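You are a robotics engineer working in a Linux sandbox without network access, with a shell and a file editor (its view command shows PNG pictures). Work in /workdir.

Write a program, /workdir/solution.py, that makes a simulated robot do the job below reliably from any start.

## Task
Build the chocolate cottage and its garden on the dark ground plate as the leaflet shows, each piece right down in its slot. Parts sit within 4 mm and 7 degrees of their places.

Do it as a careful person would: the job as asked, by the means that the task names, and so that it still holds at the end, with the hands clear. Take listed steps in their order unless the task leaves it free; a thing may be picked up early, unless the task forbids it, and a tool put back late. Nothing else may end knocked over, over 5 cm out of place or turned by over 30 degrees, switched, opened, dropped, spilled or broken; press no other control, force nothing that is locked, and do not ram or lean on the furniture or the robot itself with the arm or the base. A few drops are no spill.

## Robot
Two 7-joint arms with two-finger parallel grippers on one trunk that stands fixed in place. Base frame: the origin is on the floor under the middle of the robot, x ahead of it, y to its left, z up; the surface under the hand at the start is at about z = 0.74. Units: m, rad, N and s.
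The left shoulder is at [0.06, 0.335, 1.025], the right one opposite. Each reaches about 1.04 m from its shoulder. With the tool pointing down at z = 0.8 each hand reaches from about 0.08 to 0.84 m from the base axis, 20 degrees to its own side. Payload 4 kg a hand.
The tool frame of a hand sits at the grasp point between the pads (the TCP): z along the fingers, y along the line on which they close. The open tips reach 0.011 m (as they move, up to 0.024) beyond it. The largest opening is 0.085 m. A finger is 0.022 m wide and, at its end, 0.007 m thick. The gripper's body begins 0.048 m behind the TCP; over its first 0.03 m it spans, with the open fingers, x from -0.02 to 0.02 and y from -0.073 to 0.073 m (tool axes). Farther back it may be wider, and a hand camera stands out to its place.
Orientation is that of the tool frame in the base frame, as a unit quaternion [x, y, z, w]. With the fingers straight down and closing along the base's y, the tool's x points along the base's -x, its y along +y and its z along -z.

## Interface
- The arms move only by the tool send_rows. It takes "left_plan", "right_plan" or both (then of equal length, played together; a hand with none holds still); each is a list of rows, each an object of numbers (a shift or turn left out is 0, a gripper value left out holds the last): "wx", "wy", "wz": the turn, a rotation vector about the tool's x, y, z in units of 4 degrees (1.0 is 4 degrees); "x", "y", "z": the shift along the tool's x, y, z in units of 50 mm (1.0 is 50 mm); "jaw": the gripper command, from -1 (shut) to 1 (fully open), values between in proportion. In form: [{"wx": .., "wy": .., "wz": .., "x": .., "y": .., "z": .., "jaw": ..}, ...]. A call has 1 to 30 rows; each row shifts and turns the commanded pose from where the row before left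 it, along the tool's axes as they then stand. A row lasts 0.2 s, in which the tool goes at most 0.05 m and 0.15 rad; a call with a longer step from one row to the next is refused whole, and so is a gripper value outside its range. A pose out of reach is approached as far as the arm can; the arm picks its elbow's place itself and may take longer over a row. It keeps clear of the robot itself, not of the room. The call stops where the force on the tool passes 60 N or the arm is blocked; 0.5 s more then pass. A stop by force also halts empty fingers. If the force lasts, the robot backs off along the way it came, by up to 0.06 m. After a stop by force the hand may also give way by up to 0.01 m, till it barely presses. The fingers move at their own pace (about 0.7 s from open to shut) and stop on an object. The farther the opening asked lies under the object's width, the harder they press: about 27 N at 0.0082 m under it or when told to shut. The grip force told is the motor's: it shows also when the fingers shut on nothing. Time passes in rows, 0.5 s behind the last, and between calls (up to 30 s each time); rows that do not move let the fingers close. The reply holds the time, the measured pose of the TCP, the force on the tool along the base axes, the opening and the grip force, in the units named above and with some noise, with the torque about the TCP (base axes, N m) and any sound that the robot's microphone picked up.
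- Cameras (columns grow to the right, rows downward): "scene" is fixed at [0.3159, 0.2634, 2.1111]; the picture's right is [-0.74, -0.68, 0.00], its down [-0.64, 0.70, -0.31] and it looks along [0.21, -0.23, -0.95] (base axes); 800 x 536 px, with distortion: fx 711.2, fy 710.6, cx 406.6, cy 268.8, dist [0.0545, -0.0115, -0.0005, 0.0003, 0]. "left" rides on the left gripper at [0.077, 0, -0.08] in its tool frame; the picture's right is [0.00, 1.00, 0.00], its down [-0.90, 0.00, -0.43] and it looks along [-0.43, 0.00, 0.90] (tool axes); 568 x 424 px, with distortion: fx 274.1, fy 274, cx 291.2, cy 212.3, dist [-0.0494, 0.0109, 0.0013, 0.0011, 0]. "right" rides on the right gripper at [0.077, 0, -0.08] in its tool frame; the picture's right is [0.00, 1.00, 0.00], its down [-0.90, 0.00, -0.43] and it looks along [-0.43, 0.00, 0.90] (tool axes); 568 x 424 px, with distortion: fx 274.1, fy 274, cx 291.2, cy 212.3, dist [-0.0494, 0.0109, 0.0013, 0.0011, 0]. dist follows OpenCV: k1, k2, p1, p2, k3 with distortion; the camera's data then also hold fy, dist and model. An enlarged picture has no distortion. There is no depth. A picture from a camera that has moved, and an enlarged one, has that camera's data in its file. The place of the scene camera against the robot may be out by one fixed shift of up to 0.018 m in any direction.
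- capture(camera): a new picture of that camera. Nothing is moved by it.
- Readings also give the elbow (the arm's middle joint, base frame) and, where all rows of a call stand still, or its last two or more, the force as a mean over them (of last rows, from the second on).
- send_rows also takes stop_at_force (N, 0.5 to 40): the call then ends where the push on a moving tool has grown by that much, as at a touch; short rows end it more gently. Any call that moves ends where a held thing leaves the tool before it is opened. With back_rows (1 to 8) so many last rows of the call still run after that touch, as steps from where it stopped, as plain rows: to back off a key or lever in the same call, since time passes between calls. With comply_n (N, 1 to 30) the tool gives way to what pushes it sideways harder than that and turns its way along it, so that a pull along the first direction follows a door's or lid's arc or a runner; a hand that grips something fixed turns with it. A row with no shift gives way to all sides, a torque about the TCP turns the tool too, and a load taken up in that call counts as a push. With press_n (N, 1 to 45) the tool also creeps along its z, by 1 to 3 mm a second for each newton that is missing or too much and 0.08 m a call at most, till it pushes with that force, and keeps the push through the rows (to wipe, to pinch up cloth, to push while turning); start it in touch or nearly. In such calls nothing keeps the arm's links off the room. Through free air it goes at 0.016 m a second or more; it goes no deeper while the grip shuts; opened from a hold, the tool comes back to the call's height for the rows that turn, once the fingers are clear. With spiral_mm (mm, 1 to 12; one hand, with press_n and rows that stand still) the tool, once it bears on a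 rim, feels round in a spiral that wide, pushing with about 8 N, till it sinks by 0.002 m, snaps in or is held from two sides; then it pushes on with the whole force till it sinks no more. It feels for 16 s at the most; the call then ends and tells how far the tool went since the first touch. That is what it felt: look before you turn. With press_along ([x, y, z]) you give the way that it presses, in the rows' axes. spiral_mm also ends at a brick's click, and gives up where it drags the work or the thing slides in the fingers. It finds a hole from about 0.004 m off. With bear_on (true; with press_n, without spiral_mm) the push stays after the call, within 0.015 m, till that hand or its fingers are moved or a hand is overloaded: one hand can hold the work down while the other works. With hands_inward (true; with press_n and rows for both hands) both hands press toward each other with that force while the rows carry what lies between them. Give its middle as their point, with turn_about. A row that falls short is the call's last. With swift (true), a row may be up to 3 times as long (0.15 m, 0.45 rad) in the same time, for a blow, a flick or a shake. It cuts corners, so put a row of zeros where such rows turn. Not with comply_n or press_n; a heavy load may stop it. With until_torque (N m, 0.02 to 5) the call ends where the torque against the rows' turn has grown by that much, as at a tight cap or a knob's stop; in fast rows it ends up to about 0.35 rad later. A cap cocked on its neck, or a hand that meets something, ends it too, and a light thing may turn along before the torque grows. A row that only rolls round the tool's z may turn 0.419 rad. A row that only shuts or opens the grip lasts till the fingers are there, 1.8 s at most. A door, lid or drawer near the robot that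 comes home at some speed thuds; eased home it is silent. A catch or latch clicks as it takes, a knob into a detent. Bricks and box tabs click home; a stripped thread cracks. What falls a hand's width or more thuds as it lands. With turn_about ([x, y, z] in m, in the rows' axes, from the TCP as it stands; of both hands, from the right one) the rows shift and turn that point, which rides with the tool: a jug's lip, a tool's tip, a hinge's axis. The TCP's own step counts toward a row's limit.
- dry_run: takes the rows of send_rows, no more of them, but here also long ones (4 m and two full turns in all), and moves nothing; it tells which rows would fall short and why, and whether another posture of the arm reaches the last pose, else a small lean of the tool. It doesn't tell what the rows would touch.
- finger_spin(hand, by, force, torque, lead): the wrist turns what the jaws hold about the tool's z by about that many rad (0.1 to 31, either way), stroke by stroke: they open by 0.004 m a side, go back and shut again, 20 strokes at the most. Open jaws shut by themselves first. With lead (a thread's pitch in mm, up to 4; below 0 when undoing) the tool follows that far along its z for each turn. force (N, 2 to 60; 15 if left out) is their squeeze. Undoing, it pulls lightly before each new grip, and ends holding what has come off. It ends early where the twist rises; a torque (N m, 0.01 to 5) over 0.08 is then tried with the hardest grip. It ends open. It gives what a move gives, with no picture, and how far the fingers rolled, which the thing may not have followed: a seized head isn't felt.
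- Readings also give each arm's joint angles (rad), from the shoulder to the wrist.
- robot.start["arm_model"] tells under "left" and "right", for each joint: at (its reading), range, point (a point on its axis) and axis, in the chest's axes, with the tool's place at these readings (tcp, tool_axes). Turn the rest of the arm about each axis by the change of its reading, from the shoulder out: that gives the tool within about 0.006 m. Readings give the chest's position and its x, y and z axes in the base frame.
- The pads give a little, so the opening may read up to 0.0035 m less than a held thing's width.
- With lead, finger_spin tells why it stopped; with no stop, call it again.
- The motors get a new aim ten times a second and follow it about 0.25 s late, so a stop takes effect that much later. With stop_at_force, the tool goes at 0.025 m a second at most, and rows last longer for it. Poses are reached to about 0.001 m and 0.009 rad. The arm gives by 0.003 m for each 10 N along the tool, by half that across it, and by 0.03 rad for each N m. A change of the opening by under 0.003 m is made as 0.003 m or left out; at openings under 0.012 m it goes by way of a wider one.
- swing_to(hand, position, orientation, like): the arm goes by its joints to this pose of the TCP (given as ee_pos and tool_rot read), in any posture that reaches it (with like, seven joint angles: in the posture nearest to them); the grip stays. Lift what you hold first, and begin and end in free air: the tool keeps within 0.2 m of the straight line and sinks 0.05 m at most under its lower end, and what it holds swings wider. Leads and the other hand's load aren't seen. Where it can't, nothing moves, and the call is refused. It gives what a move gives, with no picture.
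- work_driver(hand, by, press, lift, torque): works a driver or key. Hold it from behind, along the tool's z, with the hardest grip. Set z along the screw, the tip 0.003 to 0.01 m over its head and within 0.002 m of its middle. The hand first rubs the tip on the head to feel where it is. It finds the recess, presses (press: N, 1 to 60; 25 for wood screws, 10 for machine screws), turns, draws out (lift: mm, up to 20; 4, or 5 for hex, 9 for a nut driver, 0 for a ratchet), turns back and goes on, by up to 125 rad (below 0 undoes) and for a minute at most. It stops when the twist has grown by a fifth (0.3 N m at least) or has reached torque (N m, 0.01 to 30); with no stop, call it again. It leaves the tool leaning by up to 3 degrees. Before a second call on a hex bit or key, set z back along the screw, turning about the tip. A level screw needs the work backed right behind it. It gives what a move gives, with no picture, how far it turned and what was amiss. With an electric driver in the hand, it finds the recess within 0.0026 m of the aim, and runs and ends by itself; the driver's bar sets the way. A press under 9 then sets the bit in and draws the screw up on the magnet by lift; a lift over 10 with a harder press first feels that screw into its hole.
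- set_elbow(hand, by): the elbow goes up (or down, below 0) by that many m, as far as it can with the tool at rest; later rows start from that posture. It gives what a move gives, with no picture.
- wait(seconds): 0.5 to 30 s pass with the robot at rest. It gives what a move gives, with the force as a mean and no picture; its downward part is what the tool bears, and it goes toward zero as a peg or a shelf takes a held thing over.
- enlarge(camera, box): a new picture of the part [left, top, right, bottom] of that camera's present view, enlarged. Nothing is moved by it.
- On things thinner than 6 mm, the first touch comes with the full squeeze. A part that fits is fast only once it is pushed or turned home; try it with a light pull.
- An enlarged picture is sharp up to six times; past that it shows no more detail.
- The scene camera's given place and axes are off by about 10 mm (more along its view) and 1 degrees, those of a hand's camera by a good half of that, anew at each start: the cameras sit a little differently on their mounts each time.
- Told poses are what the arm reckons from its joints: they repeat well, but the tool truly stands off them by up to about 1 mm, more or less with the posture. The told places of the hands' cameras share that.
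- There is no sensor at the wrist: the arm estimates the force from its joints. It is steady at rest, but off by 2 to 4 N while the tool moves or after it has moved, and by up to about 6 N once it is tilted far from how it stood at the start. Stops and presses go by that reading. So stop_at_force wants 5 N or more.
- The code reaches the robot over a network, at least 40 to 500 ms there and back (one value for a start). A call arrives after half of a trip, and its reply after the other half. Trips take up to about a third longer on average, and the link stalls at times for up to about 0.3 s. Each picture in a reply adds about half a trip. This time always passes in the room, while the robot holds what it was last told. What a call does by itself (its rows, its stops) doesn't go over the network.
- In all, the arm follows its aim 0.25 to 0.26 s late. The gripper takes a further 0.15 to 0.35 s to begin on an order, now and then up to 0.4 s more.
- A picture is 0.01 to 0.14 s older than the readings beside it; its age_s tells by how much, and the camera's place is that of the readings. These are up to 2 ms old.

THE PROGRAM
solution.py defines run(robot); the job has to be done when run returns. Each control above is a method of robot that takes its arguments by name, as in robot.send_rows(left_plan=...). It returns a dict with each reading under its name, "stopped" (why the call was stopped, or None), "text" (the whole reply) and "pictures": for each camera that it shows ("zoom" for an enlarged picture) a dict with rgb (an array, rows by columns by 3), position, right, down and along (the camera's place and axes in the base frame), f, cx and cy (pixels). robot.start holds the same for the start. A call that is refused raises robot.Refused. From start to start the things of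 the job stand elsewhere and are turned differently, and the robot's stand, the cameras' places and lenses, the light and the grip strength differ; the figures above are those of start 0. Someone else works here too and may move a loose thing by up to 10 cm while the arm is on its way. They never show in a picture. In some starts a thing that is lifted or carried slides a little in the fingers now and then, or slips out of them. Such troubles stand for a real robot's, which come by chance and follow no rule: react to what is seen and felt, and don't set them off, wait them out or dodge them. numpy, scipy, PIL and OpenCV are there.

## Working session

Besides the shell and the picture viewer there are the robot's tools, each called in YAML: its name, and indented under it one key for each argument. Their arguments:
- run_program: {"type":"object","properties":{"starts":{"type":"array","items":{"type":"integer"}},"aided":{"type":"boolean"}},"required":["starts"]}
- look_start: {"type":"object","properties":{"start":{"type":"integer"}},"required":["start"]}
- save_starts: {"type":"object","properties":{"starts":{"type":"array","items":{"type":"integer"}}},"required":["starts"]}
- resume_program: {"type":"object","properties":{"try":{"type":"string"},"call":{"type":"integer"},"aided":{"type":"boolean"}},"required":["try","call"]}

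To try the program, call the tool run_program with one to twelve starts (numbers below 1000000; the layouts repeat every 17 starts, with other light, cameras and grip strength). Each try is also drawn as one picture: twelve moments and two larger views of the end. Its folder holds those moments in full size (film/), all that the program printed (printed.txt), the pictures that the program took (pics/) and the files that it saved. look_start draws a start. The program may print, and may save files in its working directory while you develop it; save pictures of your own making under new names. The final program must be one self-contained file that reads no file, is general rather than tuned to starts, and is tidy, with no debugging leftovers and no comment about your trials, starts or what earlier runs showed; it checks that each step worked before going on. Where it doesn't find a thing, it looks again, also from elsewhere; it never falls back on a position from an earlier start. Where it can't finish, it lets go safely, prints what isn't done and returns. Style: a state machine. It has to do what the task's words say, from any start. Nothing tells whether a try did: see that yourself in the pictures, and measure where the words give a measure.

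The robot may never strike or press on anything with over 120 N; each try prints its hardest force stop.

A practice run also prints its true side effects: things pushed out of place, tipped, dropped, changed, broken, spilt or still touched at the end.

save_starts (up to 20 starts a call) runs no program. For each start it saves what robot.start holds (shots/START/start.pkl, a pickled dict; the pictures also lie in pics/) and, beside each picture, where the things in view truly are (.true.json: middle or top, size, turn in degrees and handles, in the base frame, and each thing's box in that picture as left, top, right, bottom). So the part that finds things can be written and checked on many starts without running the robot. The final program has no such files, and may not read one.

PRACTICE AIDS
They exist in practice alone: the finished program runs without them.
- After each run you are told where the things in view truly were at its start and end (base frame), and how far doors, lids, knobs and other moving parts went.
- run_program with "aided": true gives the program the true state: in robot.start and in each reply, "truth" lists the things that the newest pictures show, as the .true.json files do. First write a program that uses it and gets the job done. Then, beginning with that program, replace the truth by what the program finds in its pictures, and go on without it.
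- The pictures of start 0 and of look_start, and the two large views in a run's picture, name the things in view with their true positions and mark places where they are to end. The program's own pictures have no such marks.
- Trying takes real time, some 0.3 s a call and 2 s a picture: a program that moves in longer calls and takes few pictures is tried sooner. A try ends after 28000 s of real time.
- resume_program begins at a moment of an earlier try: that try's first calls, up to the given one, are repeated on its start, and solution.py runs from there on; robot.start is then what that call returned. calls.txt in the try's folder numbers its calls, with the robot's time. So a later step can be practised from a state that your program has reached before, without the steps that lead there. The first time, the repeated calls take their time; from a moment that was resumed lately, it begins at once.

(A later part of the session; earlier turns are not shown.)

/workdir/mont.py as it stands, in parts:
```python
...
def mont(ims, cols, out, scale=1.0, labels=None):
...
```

run_program:
  starts: [49,50,51,52,53,54,55,56]

```text
start 49: the program ran to its end; ended at 1586 s after 877 calls; force stops 0; side effects: none; picture: runs/026_start49/film.png
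truly, at the start (base frame, m): chocolate ground plate middle [0.707, -0.065, 0.748], turned -97.0 degrees; chocolate gable middle [0.724, 0.307, 0.792], turned -79.0 degrees; chocolate gable middle [0.675, 0.297, 0.792], turned -79.0 degrees; chocolate side wall middle [0.626, 0.288, 0.775], turned -79.0 degrees; chocolate side wall middle [0.577, 0.278, 0.775], turned -79.0 degrees; pink chocolate door middle [0.6, 0.16, 0.77], turned -79.0 degrees; chocolate chimney middle [0.732, 0.186, 0.799], turned -79.0 degrees; toadstool stalk middle [0.664, 0.173, 0.76], turned -79.0 degrees; lower tree half middle [0.681, -0.289, 0.787], turned -93.0 degrees; upper tree half middle [0.676, -0.379, 0.794], turned -93.0 degrees; chocolate fence middle [0.631, -0.287, 0.762], turned -93.0 degrees; chocolate fence middle [0.626, -0.376, 0.762], turned -93.0 degrees; chocolate fence middle [0.581, -0.284, 0.762], turned -93.0 degrees; chocolate roof middle [0.784, -0.265, 0.749], turned -85.0 degrees; chocolate roof middle [0.795, -0.387, 0.749], turned -104.0 degrees; wafer roll middle [0.692, -0.49, 0.745], turned -72.0 degrees
truly, at the end (base frame, m): chocolate ground plate middle [0.707, -0.065, 0.748], turned -97.0 degrees; chocolate gable middle [0.774, -0.078, 0.796], turned -97.0 degrees; chocolate gable middle [0.682, -0.067, 0.796], turned -97.0 degrees; chocolate side wall middle [0.732, -0.039, 0.779], turned -7.0 degrees; chocolate side wall middle [0.724, -0.106, 0.779], turned -7.0 degrees; pink chocolate door middle [0.672, -0.066, 0.774], turned -97.0 degrees; chocolate chimney middle [0.737, -0.146, 0.803], turned -7.0 degrees; toadstool stalk middle [0.667, -0.154, 0.764], turned -97.0 degrees; lower tree half middle [0.742, 0.018, 0.791], turned -98.0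 degrees; upper tree half middle [0.742, 0.017, 0.798], turned 173.0 degrees; chocolate fence middle [0.627, -0.105, 0.766], turned -97.0 degrees; chocolate fence middle [0.645, 0.034, 0.766], turned -97.0 degrees; chocolate fence middle [0.638, -0.015, 0.766], turned -97.0 degrees; chocolate roof middle [0.725, -0.095, 0.824], turned -97.0 degrees; chocolate roof middle [0.731, -0.05, 0.824], turned 83.0 degrees; wafer roll middle [0.729, -0.072, 0.85], turned -97.0 degrees
The back gable is in its place.
The front gable is in its place.
The right wall is in its place.
The left wall is in its place.
The chimney is in its place.
The door is in its place.
Setback in PICK: the jaws closed to 50.0 mm on the roof
The right roof is in its place.
The left roof is in its place.
The chimney top is in its place.
The wafer roll is in its place.
The toadstool stalk is in its place.
The lower tree half is in its place.
The toadstool hat is in its place.
The upper tree half is in its place.
The middle fence is in its place.
The left fence is in its place.
The right fence is in its place.
The cottage and its garden are built.
END t 1586.4 calls 877 pics 254 cpu 249

start 50: the program ran to its end; ended at 1585 s after 840 calls; force stops 0; side effects: none; picture: runs/026_start50/film.png
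truly, at the start (base frame, m): chocolate ground plate middle [0.7, -0.031, 0.748], turned -100.0 degrees; chocolate gable middle [0.754, 0.342, 0.792], turned -81.0 degrees; chocolate gable middle [0.705, 0.334, 0.792], turned -81.0 degrees; chocolate side wall middle [0.655, 0.327, 0.775], turned -81.0 degrees; chocolate side wall middle [0.606, 0.319, 0.775], turned -81.0 degrees; pink chocolate door middle [0.624, 0.2, 0.77], turned -81.0 degrees; chocolate chimney middle [0.757, 0.221, 0.799], turned -81.0 degrees; toadstool stalk middle [0.688, 0.21, 0.76], turned -81.0 degrees; lower tree half middle [0.643, -0.246, 0.787], turned -84.0 degrees; upper tree half middle [0.652, -0.335, 0.794], turned -84.0 degrees; chocolate fence middle [0.593, -0.251, 0.762], turned -84.0 degrees; chocolate fence middle [0.603, -0.341, 0.762], turned -84.0 degrees; chocolate fence middle [0.544, -0.256, 0.762], turned -84.0 degrees; chocolate roof middle [0.827, -0.266, 0.749], turned -116.0 degrees; chocolate roof middle [0.763, -0.39, 0.749], turned -88.0 degrees; wafer roll middle [0.735, -0.495, 0.745], turned -69.0 degrees
truly, at the end (base frame, m): chocolate ground plate middle [0.7, -0.031, 0.748], turned -100.0 degrees; chocolate gable middle [0.676, -0.031, 0.796], turned -100.0 degrees; chocolate gable middle [0.766, -0.047, 0.796], turned -100.0 degrees; chocolate side wall middle [0.715, -0.073, 0.779], turned -10.0 degrees; pink chocolate door middle [0.665, -0.03, 0.774], turned -100.0 degrees; chocolate chimney middle [0.726, -0.113, 0.803], turned -99.0 degrees; toadstool stalk middle [0.656, -0.118, 0.764], turned -101.0 degrees; chocolate fence middle [0.642, 0.071, 0.766], turned -100.0 degrees; chocolate fence middle [0.619, -0.067, 0.766], turned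 -100.0 degrees; chocolate fence middle [0.634, 0.022, 0.766], turned -100.0 degrees; chocolate roof middle [0.726, -0.017, 0.824], turned 80.0 degrees; chocolate roof middle [0.717, -0.061, 0.824], turned -100.0 degrees; wafer roll middle [0.72, -0.039, 0.85], turned -100.0 degrees; chimney top middle [0.727, -0.113, 0.858], turned -122.0 degrees; toadstool hat middle [0.656, -0.119, 0.782], turned -52.0 degrees; small slotted board middle [0.597, -0.291, 0.746], turned -84.0 degrees
The back gable is in its place.
The front gable is in its place.
The right wall is in its place.
The left wall is in its place.
The chimney is in its place.
The door is in its place.
The right roof is in its place.
The left roof is in its place.
The chimney top is in its place.
The wafer roll is in its place.
The toadstool stalk is in its place.
The lower tree half is in its place.
The toadstool hat is in its place.
The upper tree half is in its place.
The middle fence is in its place.
The left fence is in its place.
The right fence is in its place.
The cottage and its garden are built.
END t 1585.0 calls 840 pics 240 cpu 234

start 51: the program ran to its end; ended at 521 s after 258 calls; force stops 0; side effects: none; picture: runs/026_start51/film.png
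truly, at the start (base frame, m): chocolate ground plate middle [0.722, -0.071, 0.748], turned -95.0 degrees; chocolate gable middle [0.709, 0.341, 0.792], turned -82.0 degrees; chocolate gable middle [0.66, 0.334, 0.792], turned -82.0 degrees; chocolate side wall middle [0.61, 0.327, 0.775], turned -82.0 degrees; chocolate side wall middle [0.561, 0.32, 0.775], turned -82.0 degrees; pink chocolate door middle [0.578, 0.201, 0.77], turned -82.0 degrees; chocolate chimney middle [0.711, 0.22, 0.799], turned -82.0 degrees; toadstool stalk middle [0.642, 0.21, 0.76], turned -82.0 degrees; lower tree half middle [0.662, -0.295, 0.787], turned -98.0 degrees; upper tree half middle [0.65, -0.384, 0.794], turned -98.0 degrees; chocolate fence middle [0.613, -0.288, 0.762], turned -98.0 degrees; chocolate fence middle [0.6, -0.377, 0.762], turned -98.0 degrees; chocolate fence middle [0.563, -0.281, 0.762], turned -98.0 degrees; chocolate roof middle [0.789, -0.274, 0.749], turned -93.0 degrees; chocolate roof middle [0.832, -0.379, 0.749], turned -111.0 degrees; wafer roll middle [0.726, -0.507, 0.745], turned -119.0 degrees
truly, at the end (base frame, m): chocolate ground plate middle [0.722, -0.071, 0.748], turned -95.0 degrees; chocolate gable middle [0.698, -0.074, 0.796], turned -95.0 degrees; chocolate gable middle [0.79, -0.083, 0.796], turned -95.0 degrees; chocolate side wall middle [0.841, 0.038, 0.754], turned 93.0 degrees; chocolate side wall middle [0.74, -0.112, 0.779], turned -5.0 degrees; pink chocolate door middle [0.578, 0.201, 0.77], turned -82.0 degrees; chocolate chimney middle [0.711, 0.22, 0.799], turned -82.0 degrees; toadstool stalk middle [0.642, 0.21, 0.76], turned -82.0 degrees; lower tree half middle [0.662, -0.295, 0.787], turned -98.0 degrees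; upper tree half middle [0.65, -0.384, 0.794], turned -98.0 degrees; chocolate fence middle [0.613, -0.288, 0.762], turned -98.0 degrees; chocolate fence middle [0.6, -0.377, 0.762], turned -98.0 degrees; chocolate fence middle [0.563, -0.281, 0.762], turned -98.0 degrees; chocolate roof middle [0.789, -0.274, 0.749], turned -93.0 degrees; chocolate roof middle [0.832, -0.379, 0.749], turned -111.0 degrees; wafer roll middle [0.726, -0.507, 0.745], turned -119.0 degrees
The back gable is in its place.
The front gable is in its place.
The right wall is in its place.
Setback in CARRY: the side wall slipped out of the left hand
Setback in CHOOSE: no grip takes the left wall to its place
Setback in CHOOSE: no grip takes the left wall to its place
END t 521.1 calls 257 pics 84 cpu 75

start 52: the program ran to its end; ended at 1600 s after 835 calls; force stops 0; side effects: none; picture: runs/026_start52/film.png
truly, at the start (base frame, m): chocolate ground plate middle [0.705, -0.03, 0.748], turned -64.0 degrees; chocolate gable middle [0.7, 0.329, 0.792], turned -93.0 degrees; chocolate gable middle [0.65, 0.331, 0.792], turned -93.0 degrees; chocolate side wall middle [0.6, 0.334, 0.775], turned -93.0 degrees; chocolate side wall middle [0.55, 0.337, 0.775], turned -93.0 degrees; pink chocolate door middle [0.543, 0.217, 0.77], turned -93.0 degrees; chocolate chimney middle [0.678, 0.21, 0.799], turned -93.0 degrees; toadstool stalk middle [0.608, 0.214, 0.76], turned -93.0 degrees; lower tree half middle [0.677, -0.336, 0.787], turned -97.0 degrees; upper tree half middle [0.665, -0.426, 0.794], turned -97.0 degrees; chocolate fence middle [0.627, -0.33, 0.762], turned -97.0 degrees; chocolate fence middle [0.616, -0.419, 0.762], turned -97.0 degrees;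 chocolate fence middle [0.578, -0.324, 0.762], turned -97.0 degrees; chocolate roof middle [0.83, -0.28, 0.749], turned -86.0 degrees; chocolate roof middle [0.87, -0.384, 0.749], turned -97.0 degrees; wafer roll middle [0.785, -0.482, 0.745], turned -90.0 degrees
truly, at the end (base frame, m): chocolate ground plate middle [0.705, -0.03, 0.748], turned -64.0 degrees; chocolate gable middle [0.686, -0.046, 0.796], turned 116.0 degrees; chocolate gable middle [0.769, -0.006, 0.796], turned -64.0 degrees; chocolate side wall middle [0.742, -0.056, 0.779], turned 25.0 degrees; chocolate side wall middle [0.713, 0.005, 0.779], turned 26.0 degrees; pink chocolate door middle [0.676, -0.049, 0.774], turned -65.0 degrees; chocolate chimney middle [0.775, -0.083, 0.803], turned -155.0 degrees; toadstool stalk middle [0.721, -0.128, 0.764], turned -79.0 degrees; lower tree half middle [0.69, 0.057, 0.791], turned -63.0 degrees; upper tree half middle [0.691, 0.058, 0.798], turned -154.0 degrees; chocolate fence middle [0.661, -0.108, 0.766], turned -64.0 degrees; chocolate fence middle [0.6, 0.019, 0.766], turned -64.0 degrees; chocolate fence middle [0.621, -0.026, 0.766], turned -64.0 degrees; chocolate roof middle [0.737, -0.046, 0.824], turned -64.0 degrees; chocolate roof middle [0.717, -0.005, 0.824], turned 116.0 degrees; wafer roll middle [0.727, -0.026, 0.85], turned -64.0 degrees
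The back gable is in its place.
The front gable is in its place.
The right wall is in its place.
The left wall is in its place.
The chimney is in its place.
The door is in its place.
The right roof is in its place.
The left roof is in its place.
The chimney top is in its place.
The wafer roll is in its place.
The toadstool stalk is in its place.
The lower tree half is in its place.
The toadstool hat is in its place.
The upper tree half is in its place.
The middle fence is in its place.
The left fence is in its place.
The right fence is in its place.
The cottage and its garden are built.
END t 1599.5 calls 835 pics 242 cpu 246

start 53: the program ran to its end; ended at 1655 s after 974 calls; force stops 0; side effects: none; picture: runs/026_start53/film.png
truly, at the start (base frame, m): chocolate ground plate middle [0.699, -0.049, 0.748], turned -85.0 degrees; chocolate gable middle [0.697, 0.32, 0.792], turned -81.0 degrees; chocolate gable middle [0.647, 0.311, 0.792], turned -81.0 degrees; chocolate side wall middle [0.598, 0.303, 0.775], turned -81.0 degrees; chocolate side wall middle [0.549, 0.295, 0.775], turned -81.0 degrees; pink chocolate door middle [0.568, 0.177, 0.77], turned -81.0 degrees; chocolate chimney middle [0.701, 0.199, 0.799], turned -81.0 degrees; toadstool stalk middle [0.632, 0.187, 0.76], turned -81.0 degrees; lower tree half middle [0.656, -0.302, 0.787], turned -96.0 degrees; upper tree half middle [0.646, -0.392, 0.794], turned -96.0 degrees; chocolate fence middle [0.606, -0.297, 0.762], turned -96.0 degrees; chocolate fence middle [0.597, -0.386, 0.762], turned -96.0 degrees; chocolate fence middle [0.557, -0.291, 0.762], turned -96.0 degrees; chocolate roof middle [0.777, -0.248, 0.749], turned -102.0 degrees; chocolate roof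 middle [0.891, -0.366, 0.749], turned -114.0 degrees; wafer roll middle [0.695, -0.487, 0.745], turned -55.0 degrees
truly, at the end (base frame, m): chocolate ground plate middle [0.699, -0.049, 0.748], turned -85.0 degrees; chocolate gable middle [0.675, -0.056, 0.796], turned -85.0 degrees; chocolate gable middle [0.767, -0.048, 0.796], turned -85.0 degrees; chocolate side wall middle [0.724, -0.086, 0.779], turned 5.0 degrees; pink chocolate door middle [0.665, -0.056, 0.774], turned -85.0 degrees; chocolate chimney middle [0.746, -0.122, 0.803], turned -85.0 degrees; toadstool stalk middle [0.679, -0.146, 0.764], turned -88.0 degrees; lower tree half middle [0.716, 0.039, 0.791], turned -85.0 degrees; upper tree half middle [0.716, 0.039, 0.798], turned -175.0 degrees; chocolate fence middle [0.629, -0.105, 0.766], turned -85.0 degrees; chocolate fence middle [0.617, 0.035, 0.766], turned -85.0 degrees; chocolate fence middle [0.621, -0.015, 0.766], turned -85.0 degrees; chocolate roof middle [0.723, -0.074, 0.824], turned -85.0 degrees; chocolate roof middle [0.719, -0.029, 0.824], turned 95.0 degrees; wafer roll middle [0.72, -0.052, 0.85], turned -85.0 degrees; chimney top middle [0.746, -0.122, 0.858], turned -92.0 degrees
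The back gable is in its place.
The front gable is in its place.
The right wall is in its place.
The left wall is in its place.
The chimney is in its place.
The door is in its place.
The right roof is in its place.
The left roof is in its place.
Setback in PICK: the chimney top is no longer where it was
The chimney top is in its place.
The wafer roll is in its place.
The toadstool stalk is in its place.
The lower tree half is in its place.
The toadstool hat is in its place.
The upper tree half is in its place.
The middle fence is in its place.
The left fence is in its place.
The right fence is in its place.
The cottage and its garden are built.
END t 1655.2 calls 974 pics 343 cpu 340

start 54: the program ran to its end; ended at 1479 s after 812 calls; force stops 0; side effects: none; picture: runs/026_start54/film.png
truly, at the start (base frame, m): chocolate ground plate middle [0.733, -0.051, 0.748], turned -79.0 degrees; chocolate gable middle [0.687, 0.321, 0.792], turned -86.0 degrees; chocolate gable middle [0.637, 0.318, 0.792], turned -86.0 degrees; chocolate side wall middle [0.587, 0.314, 0.775], turned -86.0 degrees; chocolate side wall middle [0.537, 0.31, 0.775], turned -86.0 degrees; pink chocolate door middle [0.546, 0.191, 0.77], turned -86.0 degrees; chocolate chimney middle [0.681, 0.201, 0.799], turned -86.0 degrees; toadstool stalk middle [0.611, 0.195, 0.76], turned -86.0 degrees; lower tree half middle [0.65, -0.273, 0.787], turned -81.0 degrees; upper tree half middle [0.665, -0.362, 0.794], turned -81.0 degrees; chocolate fence middle [0.601, -0.281, 0.762], turned -81.0 degrees; chocolate fence middle [0.616, -0.37, 0.762], turned -81.0 degrees; chocolate fence middle [0.552, -0.289, 0.762], turned -81.0 degrees; chocolate roof middle [0.778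, -0.278, 0.749], turned -100.0 degrees; chocolate roof middle [0.792, -0.383, 0.749], turned -92.0 degrees; wafer roll middle [0.692, -0.506, 0.745], turned -71.0 degrees
truly, at the end (base frame, m): chocolate ground plate middle [0.733, -0.051, 0.748], turned -79.0 degrees; chocolate gable middle [0.711, -0.061, 0.796], turned -79.0 degrees; chocolate gable middle [0.801, -0.043, 0.796], turned -79.0 degrees; chocolate side wall middle [0.749, -0.019, 0.779], turned 11.0 degrees; chocolate side wall middle [0.762, -0.085, 0.779], turned 11.0 degrees; pink chocolate door middle [0.701, -0.062, 0.774], turned -79.0 degrees; chocolate chimney middle [0.788, -0.119, 0.803], turned -79.0 degrees; toadstool stalk middle [0.724, -0.149, 0.764], turned -94.0 degrees; lower tree half middle [0.741, 0.038, 0.791], turned -79.0 degrees; upper tree half middle [0.741, 0.038, 0.798], turned -169.0 degrees; chocolate fence middle [0.643, 0.023, 0.766], turned -79.0 degrees; chocolate fence middle [0.671, -0.114, 0.766], turned 101.0 degrees; chocolate fence middle [0.653, -0.027, 0.766], turned -79.0 degrees; chocolate roof middle [0.76, -0.074, 0.824], turned -79.0 degrees; chocolate roof middle [0.752, -0.029, 0.824], turned 101.0 degrees; wafer roll middle [0.756, -0.052, 0.85], turned -79.0 degrees
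The back gable is in its place.
The front gable is in its place.
The right wall is in its place.
The left wall is in its place.
The chimney is in its place.
The door is in its place.
The right roof is in its place.
The left roof is in its place.
The chimney top is in its place.
The wafer roll is in its place.
The toadstool stalk is in its place.
The lower tree half is in its place.
The toadstool hat is in its place.
The upper tree half is in its place.
The middle fence is in its place.
The left fence is in its place.
The right fence is in its place.
The cottage and its garden are built.
END t 1478.8 calls 812 pics 248 cpu 241

start 55: the program ran to its end; ended at 1547 s after 880 calls; force stops 0; side effects: none; picture: runs/026_start55/film.png
truly, at the start (base frame, m): chocolate ground plate middle [0.707, -0.018, 0.748], turned -100.0 degrees; chocolate gable middle [0.702, 0.328, 0.792], turned -88.0 degrees; chocolate gable middle [0.652, 0.326, 0.792], turned -88.0 degrees; chocolate side wall middle [0.602, 0.325, 0.775], turned -88.0 degrees; chocolate side wall middle [0.552, 0.323, 0.775], turned -88.0 degrees; pink chocolate door middle [0.556, 0.203, 0.77], turned -88.0 degrees; chocolate chimney middle [0.691, 0.208, 0.799], turned -88.0 degrees; toadstool stalk middle [0.621, 0.205, 0.76], turned -88.0 degrees; lower tree half middle [0.664, -0.238, 0.787], turned -89.0 degrees; upper tree half middle [0.667, -0.328, 0.794], turned -89.0 degrees; chocolate fence middle [0.614, -0.239, 0.762], turned -89.0 degrees; chocolate fence middle [0.617, -0.329, 0.762], turned -89.0 degrees; chocolate fence middle [0.564, -0.24, 0.762], turned -89.0 degrees; chocolate roof middle [0.774, -0.231, 0.749], turned -102.0 degrees; chocolate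 roof middle [0.789, -0.371, 0.749], turned -67.0 degrees; wafer roll middle [0.757, -0.486, 0.745], turned -68.0 degrees
truly, at the end (base frame, m): chocolate ground plate middle [0.707, -0.018, 0.748], turned -100.0 degrees; chocolate gable middle [0.682, -0.019, 0.796], turned -99.0 degrees; chocolate gable middle [0.773, -0.034, 0.796], turned -99.0 degrees; chocolate side wall middle [0.722, -0.06, 0.779], turned -9.0 degrees; pink chocolate door middle [0.672, -0.017, 0.774], turned -100.0 degrees; chocolate chimney middle [0.734, -0.101, 0.803], turned -99.0 degrees; toadstool stalk middle [0.664, -0.106, 0.764], turned -116.0 degrees; lower tree half middle [0.746, 0.063, 0.791], turned -100.0 degrees; upper tree half middle [0.746, 0.063, 0.798], turned 170.0 degrees; chocolate fence middle [0.649, 0.083, 0.766], turned -99.0 degrees; chocolate fence middle [0.626, -0.055, 0.766], turned -99.0 degrees; chocolate fence middle [0.641, 0.034, 0.766], turned -99.0 degrees; chocolate roof middle [0.731, -0.004, 0.824], turned 81.0 degrees; chocolate roof middle [0.724, -0.049, 0.824], turned -99.0 degrees; wafer roll middle [0.728, -0.027, 0.85], turned -99.0 degrees; chimney top middle [0.733, -0.101, 0.858], turned -113.0 degrees
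The back gable is in its place.
The front gable is in its place.
The right wall is in its place.
The left wall is in its place.
The chimney is in its place.
The door is in its place.
Setback in PICK: the roof is no longer where it was
The right roof is in its place.
The left roof is in its place.
The chimney top is in its place.
The wafer roll is in its place.
The toadstool stalk is in its place.
The lower tree half is in its place.
The toadstool hat is in its place.
The upper tree half is in its place.
The middle fence is in its place.
The left fence is in its place.
The right fence is in its place.
The cottage and its garden are built.
END t 1547.0 calls 880 pics 259 cpu 243

start 56: the program ran to its end; ended at 1442 s after 727 calls; force stops 0; side effects: none; picture: runs/026_start56/film.png
truly, at the start (base frame, m): chocolate ground plate middle [0.666, -0.038, 0.748], turned -105.0 degrees; chocolate gable middle [0.723, 0.361, 0.792], turned -75.0 degrees; chocolate gable middle [0.675, 0.347, 0.792], turned -75.0 degrees; chocolate side wall middle [0.627, 0.334, 0.775], turned -75.0 degrees; chocolate side wall middle [0.579, 0.321, 0.775], turned -75.0 degrees; pink chocolate door middle [0.611, 0.205, 0.77], turned -75.0 degrees; chocolate chimney middle [0.741, 0.241, 0.799], turned -75.0 degrees; toadstool stalk middle [0.673, 0.222, 0.76], turned -75.0 degrees; lower tree half middle [0.664, -0.259, 0.787], turned -84.0 degrees; upper tree half middle [0.673, -0.349, 0.794], turned -84.0 degrees; chocolate fence middle [0.614, -0.264, 0.762], turned -84.0 degrees; chocolate fence middle [0.623, -0.354, 0.762], turned -84.0 degrees; chocolate fence middle [0.564, -0.269, 0.762], turned -84.0 degrees; chocolate roof middle [0.783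, -0.277, 0.749], turned -99.0 degrees; chocolate roof middle [0.778, -0.392, 0.749], turned -94.0 degrees; wafer roll middle [0.736, -0.488, 0.745], turned -104.0 degrees
truly, at the end (base frame, m): chocolate ground plate middle [0.666, -0.038, 0.748], turned -105.0 degrees; chocolate gable middle [0.641, -0.036, 0.796], turned -105.0 degrees; chocolate gable middle [0.73, -0.06, 0.796], turned -105.0 degrees; chocolate side wall middle [0.694, -0.016, 0.779], turned -15.0 degrees; chocolate side wall middle [0.677, -0.082, 0.779], turned -15.0 degrees; pink chocolate door middle [0.631, -0.034, 0.774], turned -105.0 degrees; chocolate chimney middle [0.685, -0.123, 0.803], turned -105.0 degrees; toadstool stalk middle [0.615, -0.122, 0.764], turned -47.0 degrees; lower tree half middle [0.76, -0.126, 0.753], turned -70.0 degrees; upper tree half middle [0.673, -0.349, 0.794], turned -84.0 degrees; chocolate fence middle [0.614, -0.264, 0.762], turned -84.0 degrees; chocolate fence middle [0.623, -0.354, 0.762], turned -84.0 degrees; chocolate fence middle [0.564, -0.269, 0.762], turned -84.0 degrees; chocolate roof middle [0.679, -0.07, 0.824], turned -105.0 degrees; chocolate roof middle [0.691, -0.026, 0.823], turned 75.0 degrees; wafer roll middle [0.685, -0.048, 0.85], turned -105.0 degrees
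Setback in PICK: the gable slipped out of the left hand
The back gable is in its place.
The front gable is in its place.
The right wall is in its place.
The left wall is in its place.
The chimney is in its place.
The door is in its place.
Setback in PICK: the roof is no longer where it was
The right roof is in its place.
The left roof is in its place.
The chimney top is in its place.
The wafer roll is in its place.
The toadstool stalk is in its place.
Setback in CARRY: the lower tree half slipped out of the right hand
Setback in HAND_OVER: the lower tree half slipped out of the right hand
Setback in CHOOSE: no grip takes the lower tree half to its place
Setback in CHOOSE: no grip takes the lower tree half to its place
END t 1441.7 calls 727 pics 226 cpu 255
```

```bash
cd /workdir; cat sm.py lg.py; python3 sm.py '026_start51' 28 60 | cut -c1-220; ls runs/026_start51 runs/026_start51/film | head -80
```

```text
"""sm.py RUN [from_state] [to_state]: compact log summary"""
import sys,re,glob
for run in sorted(glob.glob(f'/workdir/runs/{sys.argv[1]}')):
    a=int(sys.argv[2]) if len(sys.argv)>2 else 0; b=int(sys.argv[3]) if len(sys.argv)>3 else 9999
    print('#',run.split('/')[-1]); n=0; cur=''; ag=[]
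    def flush():
        global cur
        if cur: print(cur)
        cur=''
    for l in open(run+'/log.txt'):
        l=l.rstrip(); m=re.match(r'== (\d+) (\w+) \[(.*)\] call (\d+) t (\d+)',l)
        if m: n=int(m[1])
        if not a<=n<=b: continue
        if m:
            if m[2]=='CHOOSE': flush(); cur=f'{n} {m[3]} t{m[5]}:'
            elif m[2] in('ALIGN','INSERT'): cur+=' '+m[2][0]
            elif m[2] in('RECOVER','SURVEY','INSPECT','GIVE_UP','SET_DOWN'): cur+=f' {n}{m[2]}'
        elif 'PLAN' in l: cur+=' '+re.sub(r'ight|eft|tilt |back |rise |cpu ','',l.strip()[5:])+' |'
        elif 'MEASURE' in l: m=re.search(r'h (\S+) stray (\S+)',l); cur+=f' {float(m[1]):.0f}/{float(m[2]):.1f}'
        elif 'SEAT' in l: cur+=' SEAT'+re.sub(r'\s+',' ',l[l.index('['):])
        elif 'SETBACK' in l or 'REFUSED' in l: cur+=f' !!{n} '+l.strip()[:110]
        elif 'INJECT' in l: cur+=' INJ'
        elif 'STOP' in l: cur+='*'
        elif 'Error' in l: cur+=' '+l
    flush()
"""lg.py RUN from to [regex to drop]: raw log lines of these states"""
import sys,re,glob
run=glob.glob(f'/workdir/runs/{sys.argv[1]}')[0]; a,b=int(sys.argv[2]),int(sys.argv[3]); drop=sys.argv[4] if len(sys.argv)>4 else 'agree'; n=0
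for l in open(run+'/log.txt'):
    m=re.match(r'== (\d+)',l); n=int(m[1]) if m else n
    if a<=n<=b and not re.search(drop,l): print(re.sub(r'\s+',' ',l.replace('send_ ','').replace('the force on the tool changed by as much as was asked; the commanded pose now lies',''))[:230])
# 026_start51
 I 10/0.6 A 11/0.6 I 0/0.2 SEAT[ 0.1 -0.01 -0.07 -0.11 0.07 0.1 ]
33 left wall t378: 1.3 l w8 30 0 72 -> l w8 30 0 116  2.5 |* !!36 SETBACK the side wall slipped out of the left hand 37RECOVER
38 left wall t422: 39SURVEY
40 left wall t521: !!40 SETBACK no grip takes the left wall to its place 41RECOVER
42 left wall t521: !!42 SETBACK no grip takes the left wall to its place 43RECOVER
runs/026_start51:
calls.txt
film
film.png
log.txt
pics
printed.txt
replies.pkl
s001.pkl
s002.pkl
s003.pkl
s004.pkl
s005.pkl
s006.pkl
s007.pkl
s008.pkl
s009.pkl
s010.pkl
s011.pkl
s012.pkl
s013.pkl
s014.pkl
s015.pkl
s016.pkl
s017.pkl
s018.pkl
s019.pkl
s020.pkl
s021.pkl
s022.pkl
s023.pkl
s024.pkl
s025.pkl
s026.pkl
s027.pkl
s028.pkl
s029.pkl
s030.pkl
s031.pkl
s032.pkl
s033.pkl
s034.pkl
s035.pkl
s036.pkl
s037.pkl
s038.pkl
s039.pkl
s040.pkl
s041.pkl
s042.pkl
s043.pkl
solution.py

runs/026_start51/film:
00_0s.png
01_29s.png
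02_51s.png
03_94s.png
04_125s.png
05_156s.png
06_184s.png
07_232s.png
08_280s.png
09_356s.png
10_417s.png
11_521s.png
```

View /workdir/runs/026_start51/film.png

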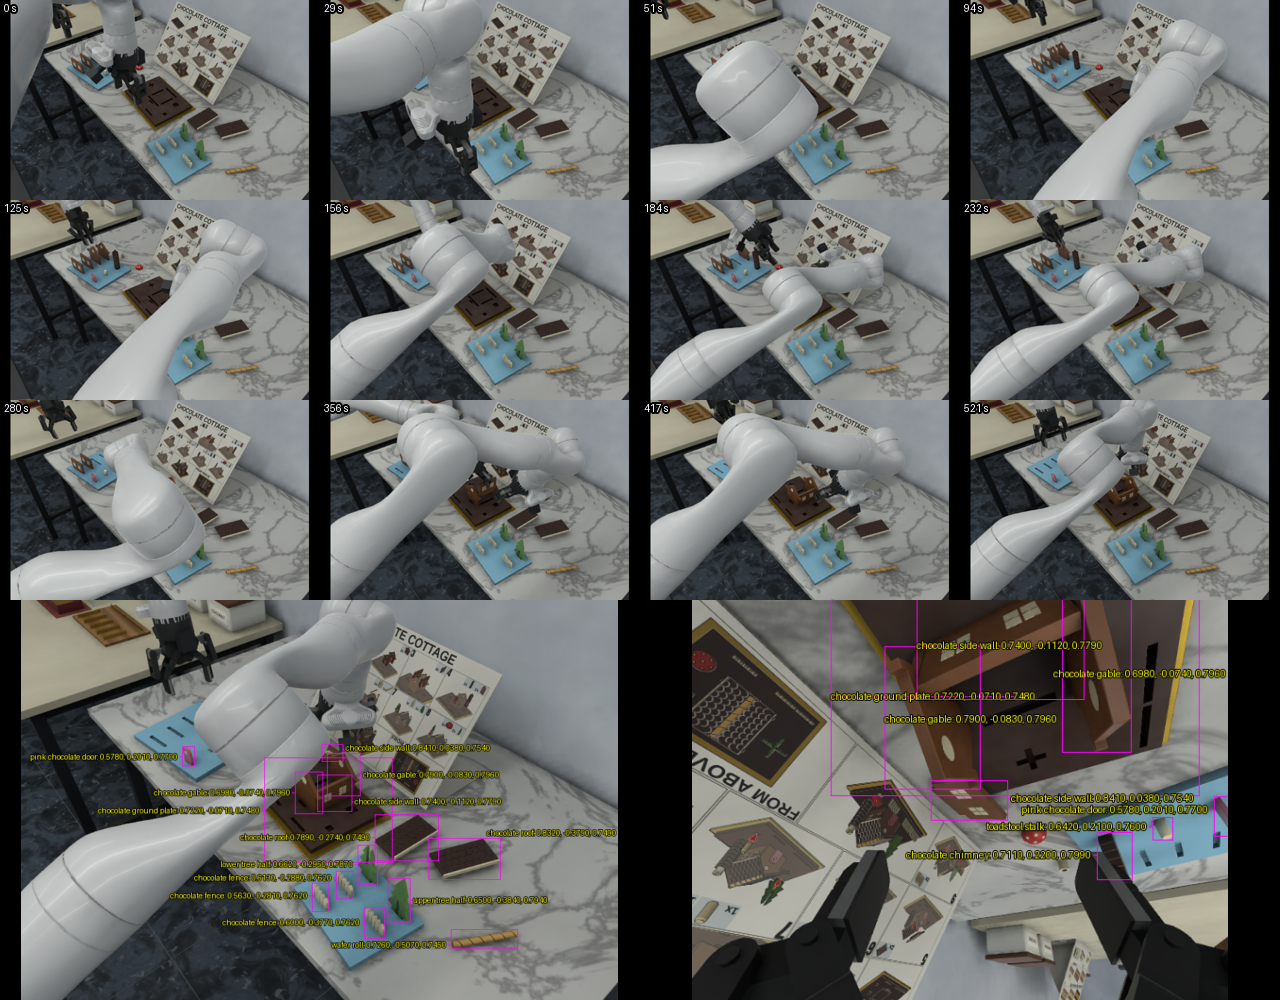

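```bash
cd /workdir; python3 lg.py 026_start51 35 40 | tail -60; ls runs/026_start51/pics/*.png | tail -8; python3 sm.py '026_start56' 85 160 | cut -c1-300
```

```text
== 35 PICK [left wall] call 215 t 390 cpu 47 
 216 l n1 jaw [607.4 350.9 925. ] F [-1. 1. -0.] open 20.0 0.0 t 392 
 217 l n2 [611.2 328.7 886. ] F [0. 0. 1.] open 20.0 0.0 t 393 
 218 l n8 [610.6 327.8 853. ] F [1. 0. 1.] open 20.0 0.1 t 396 
 220 l n11 [610. 328.4 814.9] F [-1. -0. 1.] open 20.0 0.1 t 399 
 221 l n1 [611. 329.1 814.2] F [-1. -1. -0.] open 20.0 0.0 t 400 
 222 l n1 [610.4 328.1 813.9] F [ 0. -1. 0.] open 20.0 0.0 t 400 
 223 l n1 jaw [610.4 328.1 813.9] F [ 0. -1. 0.] open 8.0 5.0 t 402 
 227 l n1 jaw [610.4 328.1 813.9] F [ 0. -1. 0.] open 8.0 5.6 t 411 
 228 l n4 [610.6 328.1 833.7] F [ 0. -1. -2.] open 8.0 5.4 t 412 
 229 l n2 [610.1 327.8 885.9] F [-1. -1. 0.] open 8.0 5.2 t 413 
== 36 CARRY [left wall] call 229 t 413 cpu 48 
 230 l n1 [610.4 327.8 898.4] F [-0. -0. -1.] open 8.0 5.1 t 414 
 231 swing l n0 [649.4 289.6 962.9] F [-2. -1. -2.] open 8.0 4.4 t 416 dq 0.03 
 232 swing l n0 [685.3 214.7 962.3] F [-1. 1. -1.] open 8.0 4.6 t 419 dq 0.04 
 233 swing l n0 [717.8 106.9 962.4] F [ 0. -1. -1.] open 0.0 27.9 t 422 STOP stopped (left hand): the held thing left the tool; the commanded pose is now the measured one heard: thud dq 0.05 
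 SETBACK the side wall slipped out of the left hand 
== 37 RECOVER [left wall] call 233 t 422 cpu 48 
== 38 CHOOSE [left wall] call 233 t 422 cpu 48 
== 39 SURVEY [left wall] call 233 t 422 cpu 48 
 234 l n1 jaw [717.7 107.1 962.7] F [ 0. -1. -1.] open 84.8 0.1 t 424 
 235 swing l n0 [715.7 209.6 956.6] F [-0. -1. -1.] open 84.8 0.2 t 429 dq 0.08 
 237 swing r n0 [659.7 33.1 956.3] F [ 0. -1. 0.] open 85.3 0.0 t 434 dq 0.01 
 239 swing l n0 [ 462.2 159.1 1029.6] F [ 1. -0. -1.] open 84.8 0.1 t 446 dq 0.02 
 240 l n6 [563.8 114.4 920.8] F [-1. 1. -0.] open 84.8 0.1 t 448 
 242 r n6 [ 565.3 -24. 1066. ] F [ 1. -2. 0.] open 85.3 0.1 t 450 
 243 swing r n0 [706.9 -35.7 918.9] F [-0. 1. 0.] open 85.3 0.0 t 453 dq 0.02 
 245 swing r n0 [ 399.4 -400.1 1020.4] F [ 1. -0. 2.] open 85.3 0.0 t 467 dq 0.07 
 246 swing l n0 [724.2 -24.1 903.1] F [ 1. 0. -2.] open 84.8 0.1 t 471 dq 0.04 
 248 swing l n0 [728.4 169.6 953. ] F [ 1. -0. -1.] open 84.8 0.0 t 484 dq 0.05 
 249 l n3 [777.8 157.7 903.4] F [-0. -0. -0.] open 84.8 0.0 t 485 
 251 swing r n0 [769.6 -71.3 902.2] F [-0. 0. 1.] open 85.3 0.0 t 489 dq 0.05 
 253 l n3 [728. 169.3 952.9] F [-1. 0. 1.] open 84.8 0.1 t 501 
 254 swing l n0 [613. 163.4 900. ] F [-0. 0. 0.] open 84.8 0.0 t 511 dq 0.06 
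 256 swing l n0 [646.2 267.7 900.4] F [-0. 0. -1.] open 84.8 0.1 t 521 dq 0.07 
 ground plate [723.2 -70.1 749.7] yaw -95.4 tilt 0.0 
 house rack [643.4 276.6 747.2] yaw -81.9 tilt 0.0 
 garden rack [ 608.6 -325.8 747.2] yaw -98.2 tilt 0.0 
 roof [ 791.1 -272.2 749.9] yaw -93.3 tilt 0.0 
 roof [ 834.4 -378.1 749.9] yaw -111.3 tilt 0.0 
 wafer roll [ 727.8 -505.4 746.7] yaw 61.3 tilt 90.0 
 toadstool hat [803.8 168.8 750.8] yaw -0.1 tilt 0.0 
 chimney top [792. 295. 750.3] yaw -0.2 tilt 0.0 
 side wall [842.3 39.8 755.8] yaw -87.4 tilt 69.1 
 level 0.7411652121220772 [-3.4 1.77 0.28 0.25 0.4 0.23] [-5.95 -0.42 0.95 -0.76 -0.52 -0.31] 
== 40 CHOOSE [left wall] call 257 t 521 cpu 70 
 SETBACK no grip takes the left wall to its place 
runs/026_start51/pics/274_right.png
runs/026_start51/pics/278_left.png
runs/026_start51/pics/281_right.png
runs/026_start51/pics/285_zoom.png
runs/026_start51/pics/288_zoom.png
runs/026_start51/pics/290_zoom.png
runs/026_start51/pics/294_zoom.png
runs/026_start51/pics/296_zoom.png
# 026_start56
 92/2.0 A 17/0.8 I 0/0.9 SEAT[-0.03 0.25 0.16 0.01 -0.15 0.05]
93 chimney top t916: 2.2 l w17 45 0 70 -> l w17 45 0 40  5.2 | 40/0.7 A 14/0.9 I 0/0.6 SEAT[-0.26 -0.37 0.24 0.08 -0.11 -0. ]
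101 wafer roll t989: 3.1 r w11 15 0 70 -> r w11 15 0 40  5.4 | 45/2.3 A 12/0.3 I 4/0.7 SEAT[ 0.14 -0.22 0.28 0.09 0.02 -0.01]
109 toadstool stalk t1052: 2.0 l w14 15 0 70 -> l w14 15 0 139  16.0 | 140/0.6 A 10/0.5 I 0/0.4 SEAT[ 0.11 -0.22 0.1 0.04 0.02 0.02]
117 lower tree half t1128: 0.9 r w6 30 0 121 -> r w6 30 0 128  1.6 |* !!120 SETBACK the lower tree half slipped out of the right hand 121RECOVER
122 lower tree half t1176: 123SURVEY
124 lower tree half t1281: 6.8 r w6 10 0 140 -> l w6 45 0 128 MEET [726.  67. 946.] 14.3 |* !!127 SETBACK the lower tree half slipped out of the right hand 128RECOVER
129 lower tree half t1336: 130SURVEY
131 lower tree half t1442: !!131 SETBACK no grip takes the lower tree half to its place 132RECOVER
133 lower tree half t1442: !!133 SETBACK no grip takes the lower tree half to its place 134RECOVER
```

```bash
cd /workdir; python3 lg.py 026_start56 119 130 | grep -v "swing\|^ [0-9]* [lr] n[0-9]* \[" | head -50; python3 lg.py 026_start56 119 120;  python3 lg.py 026_start56 126 127; cat mont.py; python3 - <<'E'
import cv2,glob,os
from mont import mont
def last(run,n):
    f=sorted(glob.glob(f'runs/{run}/pics/*.png'),key=lambda f:int(os.path.basename(f).split('_')[0]))[-n:]
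    return [cv2.imread(x) for x in f],[os.path.basename(x) for x in f]
a,la=last('026_start51',5); b,lb=last('026_start56',5)
mont(a[:3]+b[:3],3,'v/a.png',0.8,la[:3]+lb[:3])
E
```

```text
== 119 PICK [lower tree half] call 631 t 1141 cpu 196 
 632 r n1 jaw [ 667.5 -292.2 987.8] F [-1. 1. 1.] open 18.0 0.0 t 1143 
 639 r n1 jaw [ 664.5 -269.6 828. ] F [-2. 1. 2.] open 6.0 5.1 t 1155 
== 120 CARRY [lower tree half] call 644 t 1161 cpu 196 
 SETBACK the lower tree half slipped out of the right hand 
== 121 RECOVER [lower tree half] call 650 t 1172 cpu 196 
== 122 CHOOSE [lower tree half] call 653 t 1176 cpu 196 
== 123 SURVEY [lower tree half] call 653 t 1176 cpu 196 
 654 r n1 jaw [ 693.8 -178.5 976.5] F [-2. 1. 2.] open 85.2 0.1 t 1177 
 ground plate [665.1 -38.2 747.9] yaw -105.0 tilt 0.0 
 house rack [664.8 288. 745.4] yaw -74.7 tilt 0.0 
 garden rack [ 617.9 -304.8 745.4] yaw -84.3 tilt 0.0 
 toadstool hat [851.6 113.6 749. ] yaw -0.1 tilt 0.0 
 lower tree half [ 711.8 -279.6 761. ] yaw 94.9 tilt 100.2 
 level 0.7393980960160778 [-3.11 -1.29 -8.27 0.16 -0.14 0.05] [-0.05 -3.1 9.78 0.39 0.47 0.17] 
== 124 CHOOSE [lower tree half] call 679 t 1281 cpu 215 
 PLAN 6.8 right w6 tilt 10 back 0 rise 140 -> left w6 tilt 45 back 0 rise 128 MEET [726. 67. 946.] cpu 14.3 
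== 125 LOCATE [lower tree half] call 679 t 1281 cpu 230 
 AT lower tree half [ 712.3 -279.9 761. ] yaw 95.3 tilt 100.2 
== 126 PICK [lower tree half] call 681 t 1306 cpu 230 
 682 r n1 jaw [ 707.6 -250.8 968.1] F [-2. 1. 1.] open 18.4 0.0 t 1308 
 688 r n1 jaw [ 707. -243.1 784.8] F [-1. -1. 4.] open 5.2 23.3 t 1319 
== 127 HAND_OVER [lower tree half] call 693 t 1325 cpu 230 
 SETBACK the lower tree half slipped out of the right hand 
== 128 RECOVER [lower tree half] call 698 t 1333 cpu 230 
== 129 CHOOSE [lower tree half] call 701 t 1336 cpu 230 
== 130 SURVEY [lower tree half] call 701 t 1336 cpu 230 
 702 r n1 jaw [ 732.1 -215.1 956.4] F [-3. 2. 2.] open 84.8 0.0 t 1338 
 ground plate [665.1 -38.2 747.9] yaw -105.0 tilt 0.0 
 house rack [664.8 288. 745.4] yaw -74.7 tilt 0.0 
 garden rack [ 617.9 -304.8 745.4] yaw -84.3 tilt 0.0 
 toadstool hat [851.6 113.6 749. ] yaw -0.1 tilt 0.0 
 lower tree half [ 759. -126.4 752.6] yaw -70.1 tilt 103.0 
 level 0.7393980960160778 [-3.11 -1.29 -8.27 0.16 -0.14 0.05] [-0.05 -3.1 9.78 0.39 0.47 0.17] 
== 119 PICK [lower tree half] call 631 t 1141 cpu 196 
 632 r n1 jaw [ 667.5 -292.2 987.8] F [-1. 1. 1.] open 18.0 0.0 t 1143 
 633 r n2 [ 664.3 -269.5 949.2] F [-2. 2. 0.] open 18.0 0.0 t 1144 
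 634 r n21 [ 664.9 -271.8 868.1] F [-2. -1. 0.] open 18.0 0.1 t 1149 
 636 r n12 [ 664.8 -269.6 826.9] F [-2. 1. 1.] open 18.0 0.1 t 1152 
 637 r n1 [ 664.7 -270.9 828. ] F [-1. 1. 2.] open 18.0 0.1 t 1153 
 638 r n1 [ 664.6 -269.6 828.2] F [-2. 1. 2.] open 18.0 0.0 t 1154 
 639 r n1 jaw [ 664.5 -269.6 828. ] F [-2. 1. 2.] open 6.0 5.1 t 1155 
 643 r n4 [ 664.6 -269.2 848.3] F [-2. 2. -1.] open 6.0 4.7 t 1159 
 644 r n4 [ 664.1 -269. 949.4] F [-2. 1. 1.] open 6.0 4.6 t 1161 
== 120 CARRY [lower tree half] call 644 t 1161 cpu 196 
 645 swing l n0 [ 399.9 400.7 1020.3] F [ 1. -1. -0.] open 85.2 0.1 t 1166 dq 0.07 
 646 swing r n0 [ 679.6 -274.6 975.2] F [-2. 1. 1.] open 5.6 4.9 t 1167 dq 0.00 
 647 swing r n0 [ 693.8 -178.3 976.5] F [-2. 1. 2.] open 4.8 0.0 t 1169 STOP stopped (right hand): the held thing left the tool; the commanded pose is now the measured one heard: thud dq 0.03 
 SETBACK the lower tree half slipped out of the right hand 
== 126 PICK [lower tree half] call 681 t 1306 cpu 230 
 682 r n1 jaw [ 707.6 -250.8 968.1] F [-2. 1. 1.] open 18.4 0.0 t 1308 
 683 r n2 [ 708.2 -243.3 924.1] F [-2. -0. 0.] open 18.4 0.0 t 1309 
 684 r n25 [ 706.5 -243.8 825. ] F [-2. -1. 2.] open 18.4 0.1 t 1314 
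 686 r n11 [ 707.2 -243.4 785. ] F [-2. 1. 0.] open 18.4 0.1 t 1317 
 687 r n1 [ 706.9 -243.3 784.6] F [-1. -0. 2.] open 18.4 0.1 t 1318 
 688 r n1 jaw [ 707. -243.1 784.8] F [-1. -1. 4.] open 5.2 23.3 t 1319 
 692 r n4 [ 707.7 -243.3 805. ] F [-2. 1. -1.] open 5.2 22.8 t 1324 
 693 r n4 [ 706.6 -242.5 923.5] F [-1. 1. 2.] open 5.2 22.8 t 1325 
== 127 HAND_OVER [lower tree half] call 693 t 1325 cpu 230 
 694 swing r n0 [ 719. -255.4 945.5] F [-1. 2. 0.] open 5.2 22.5 t 1327 dq 0.01 
 695 swing r n0 [ 732.1 -215.2 956.3] F [-3. 2. 2.] open 3.6 0.1 t 1330 STOP stopped (right hand): the held thing left the tool; the commanded pose is now the measured one dq 0.04 
 SETBACK the lower tree half slipped out of the right hand 
import sys, cv2, numpy as np
def mont(ims, cols, out, scale=1.0, labels=None):
    ims=[cv2.imread(i) if isinstance(i,str) else i for i in ims]
    h=max(i.shape[0] for i in ims); w=max(i.shape[1] for i in ims)
    rows=(len(ims)+cols-1)//cols
    M=np.zeros((rows*h,cols*w,3),np.uint8)
    for k,i in enumerate(ims):
        r,c=divmod(k,cols); M[r*h:r*h+i.shape[0],c*w:c*w+i.shape[1]]=i
        if labels: cv2.putText(M,str(labels[k]),(c*w+5,r*h+22),0,0.7,(0,255,255),2)
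    if scale!=1: M=cv2.resize(M,None,fx=scale,fy=scale,interpolation=cv2.INTER_AREA if scale<1 else cv2.INTER_CUBIC)
    cv2.imwrite(out,M)
if __name__=="__main__":
    mont(sys.argv[4:],int(sys.argv[2]),sys.argv[1],float(sys.argv[3]),[a.split('/')[-1][:12] for a in sys.argv[4:]])
```

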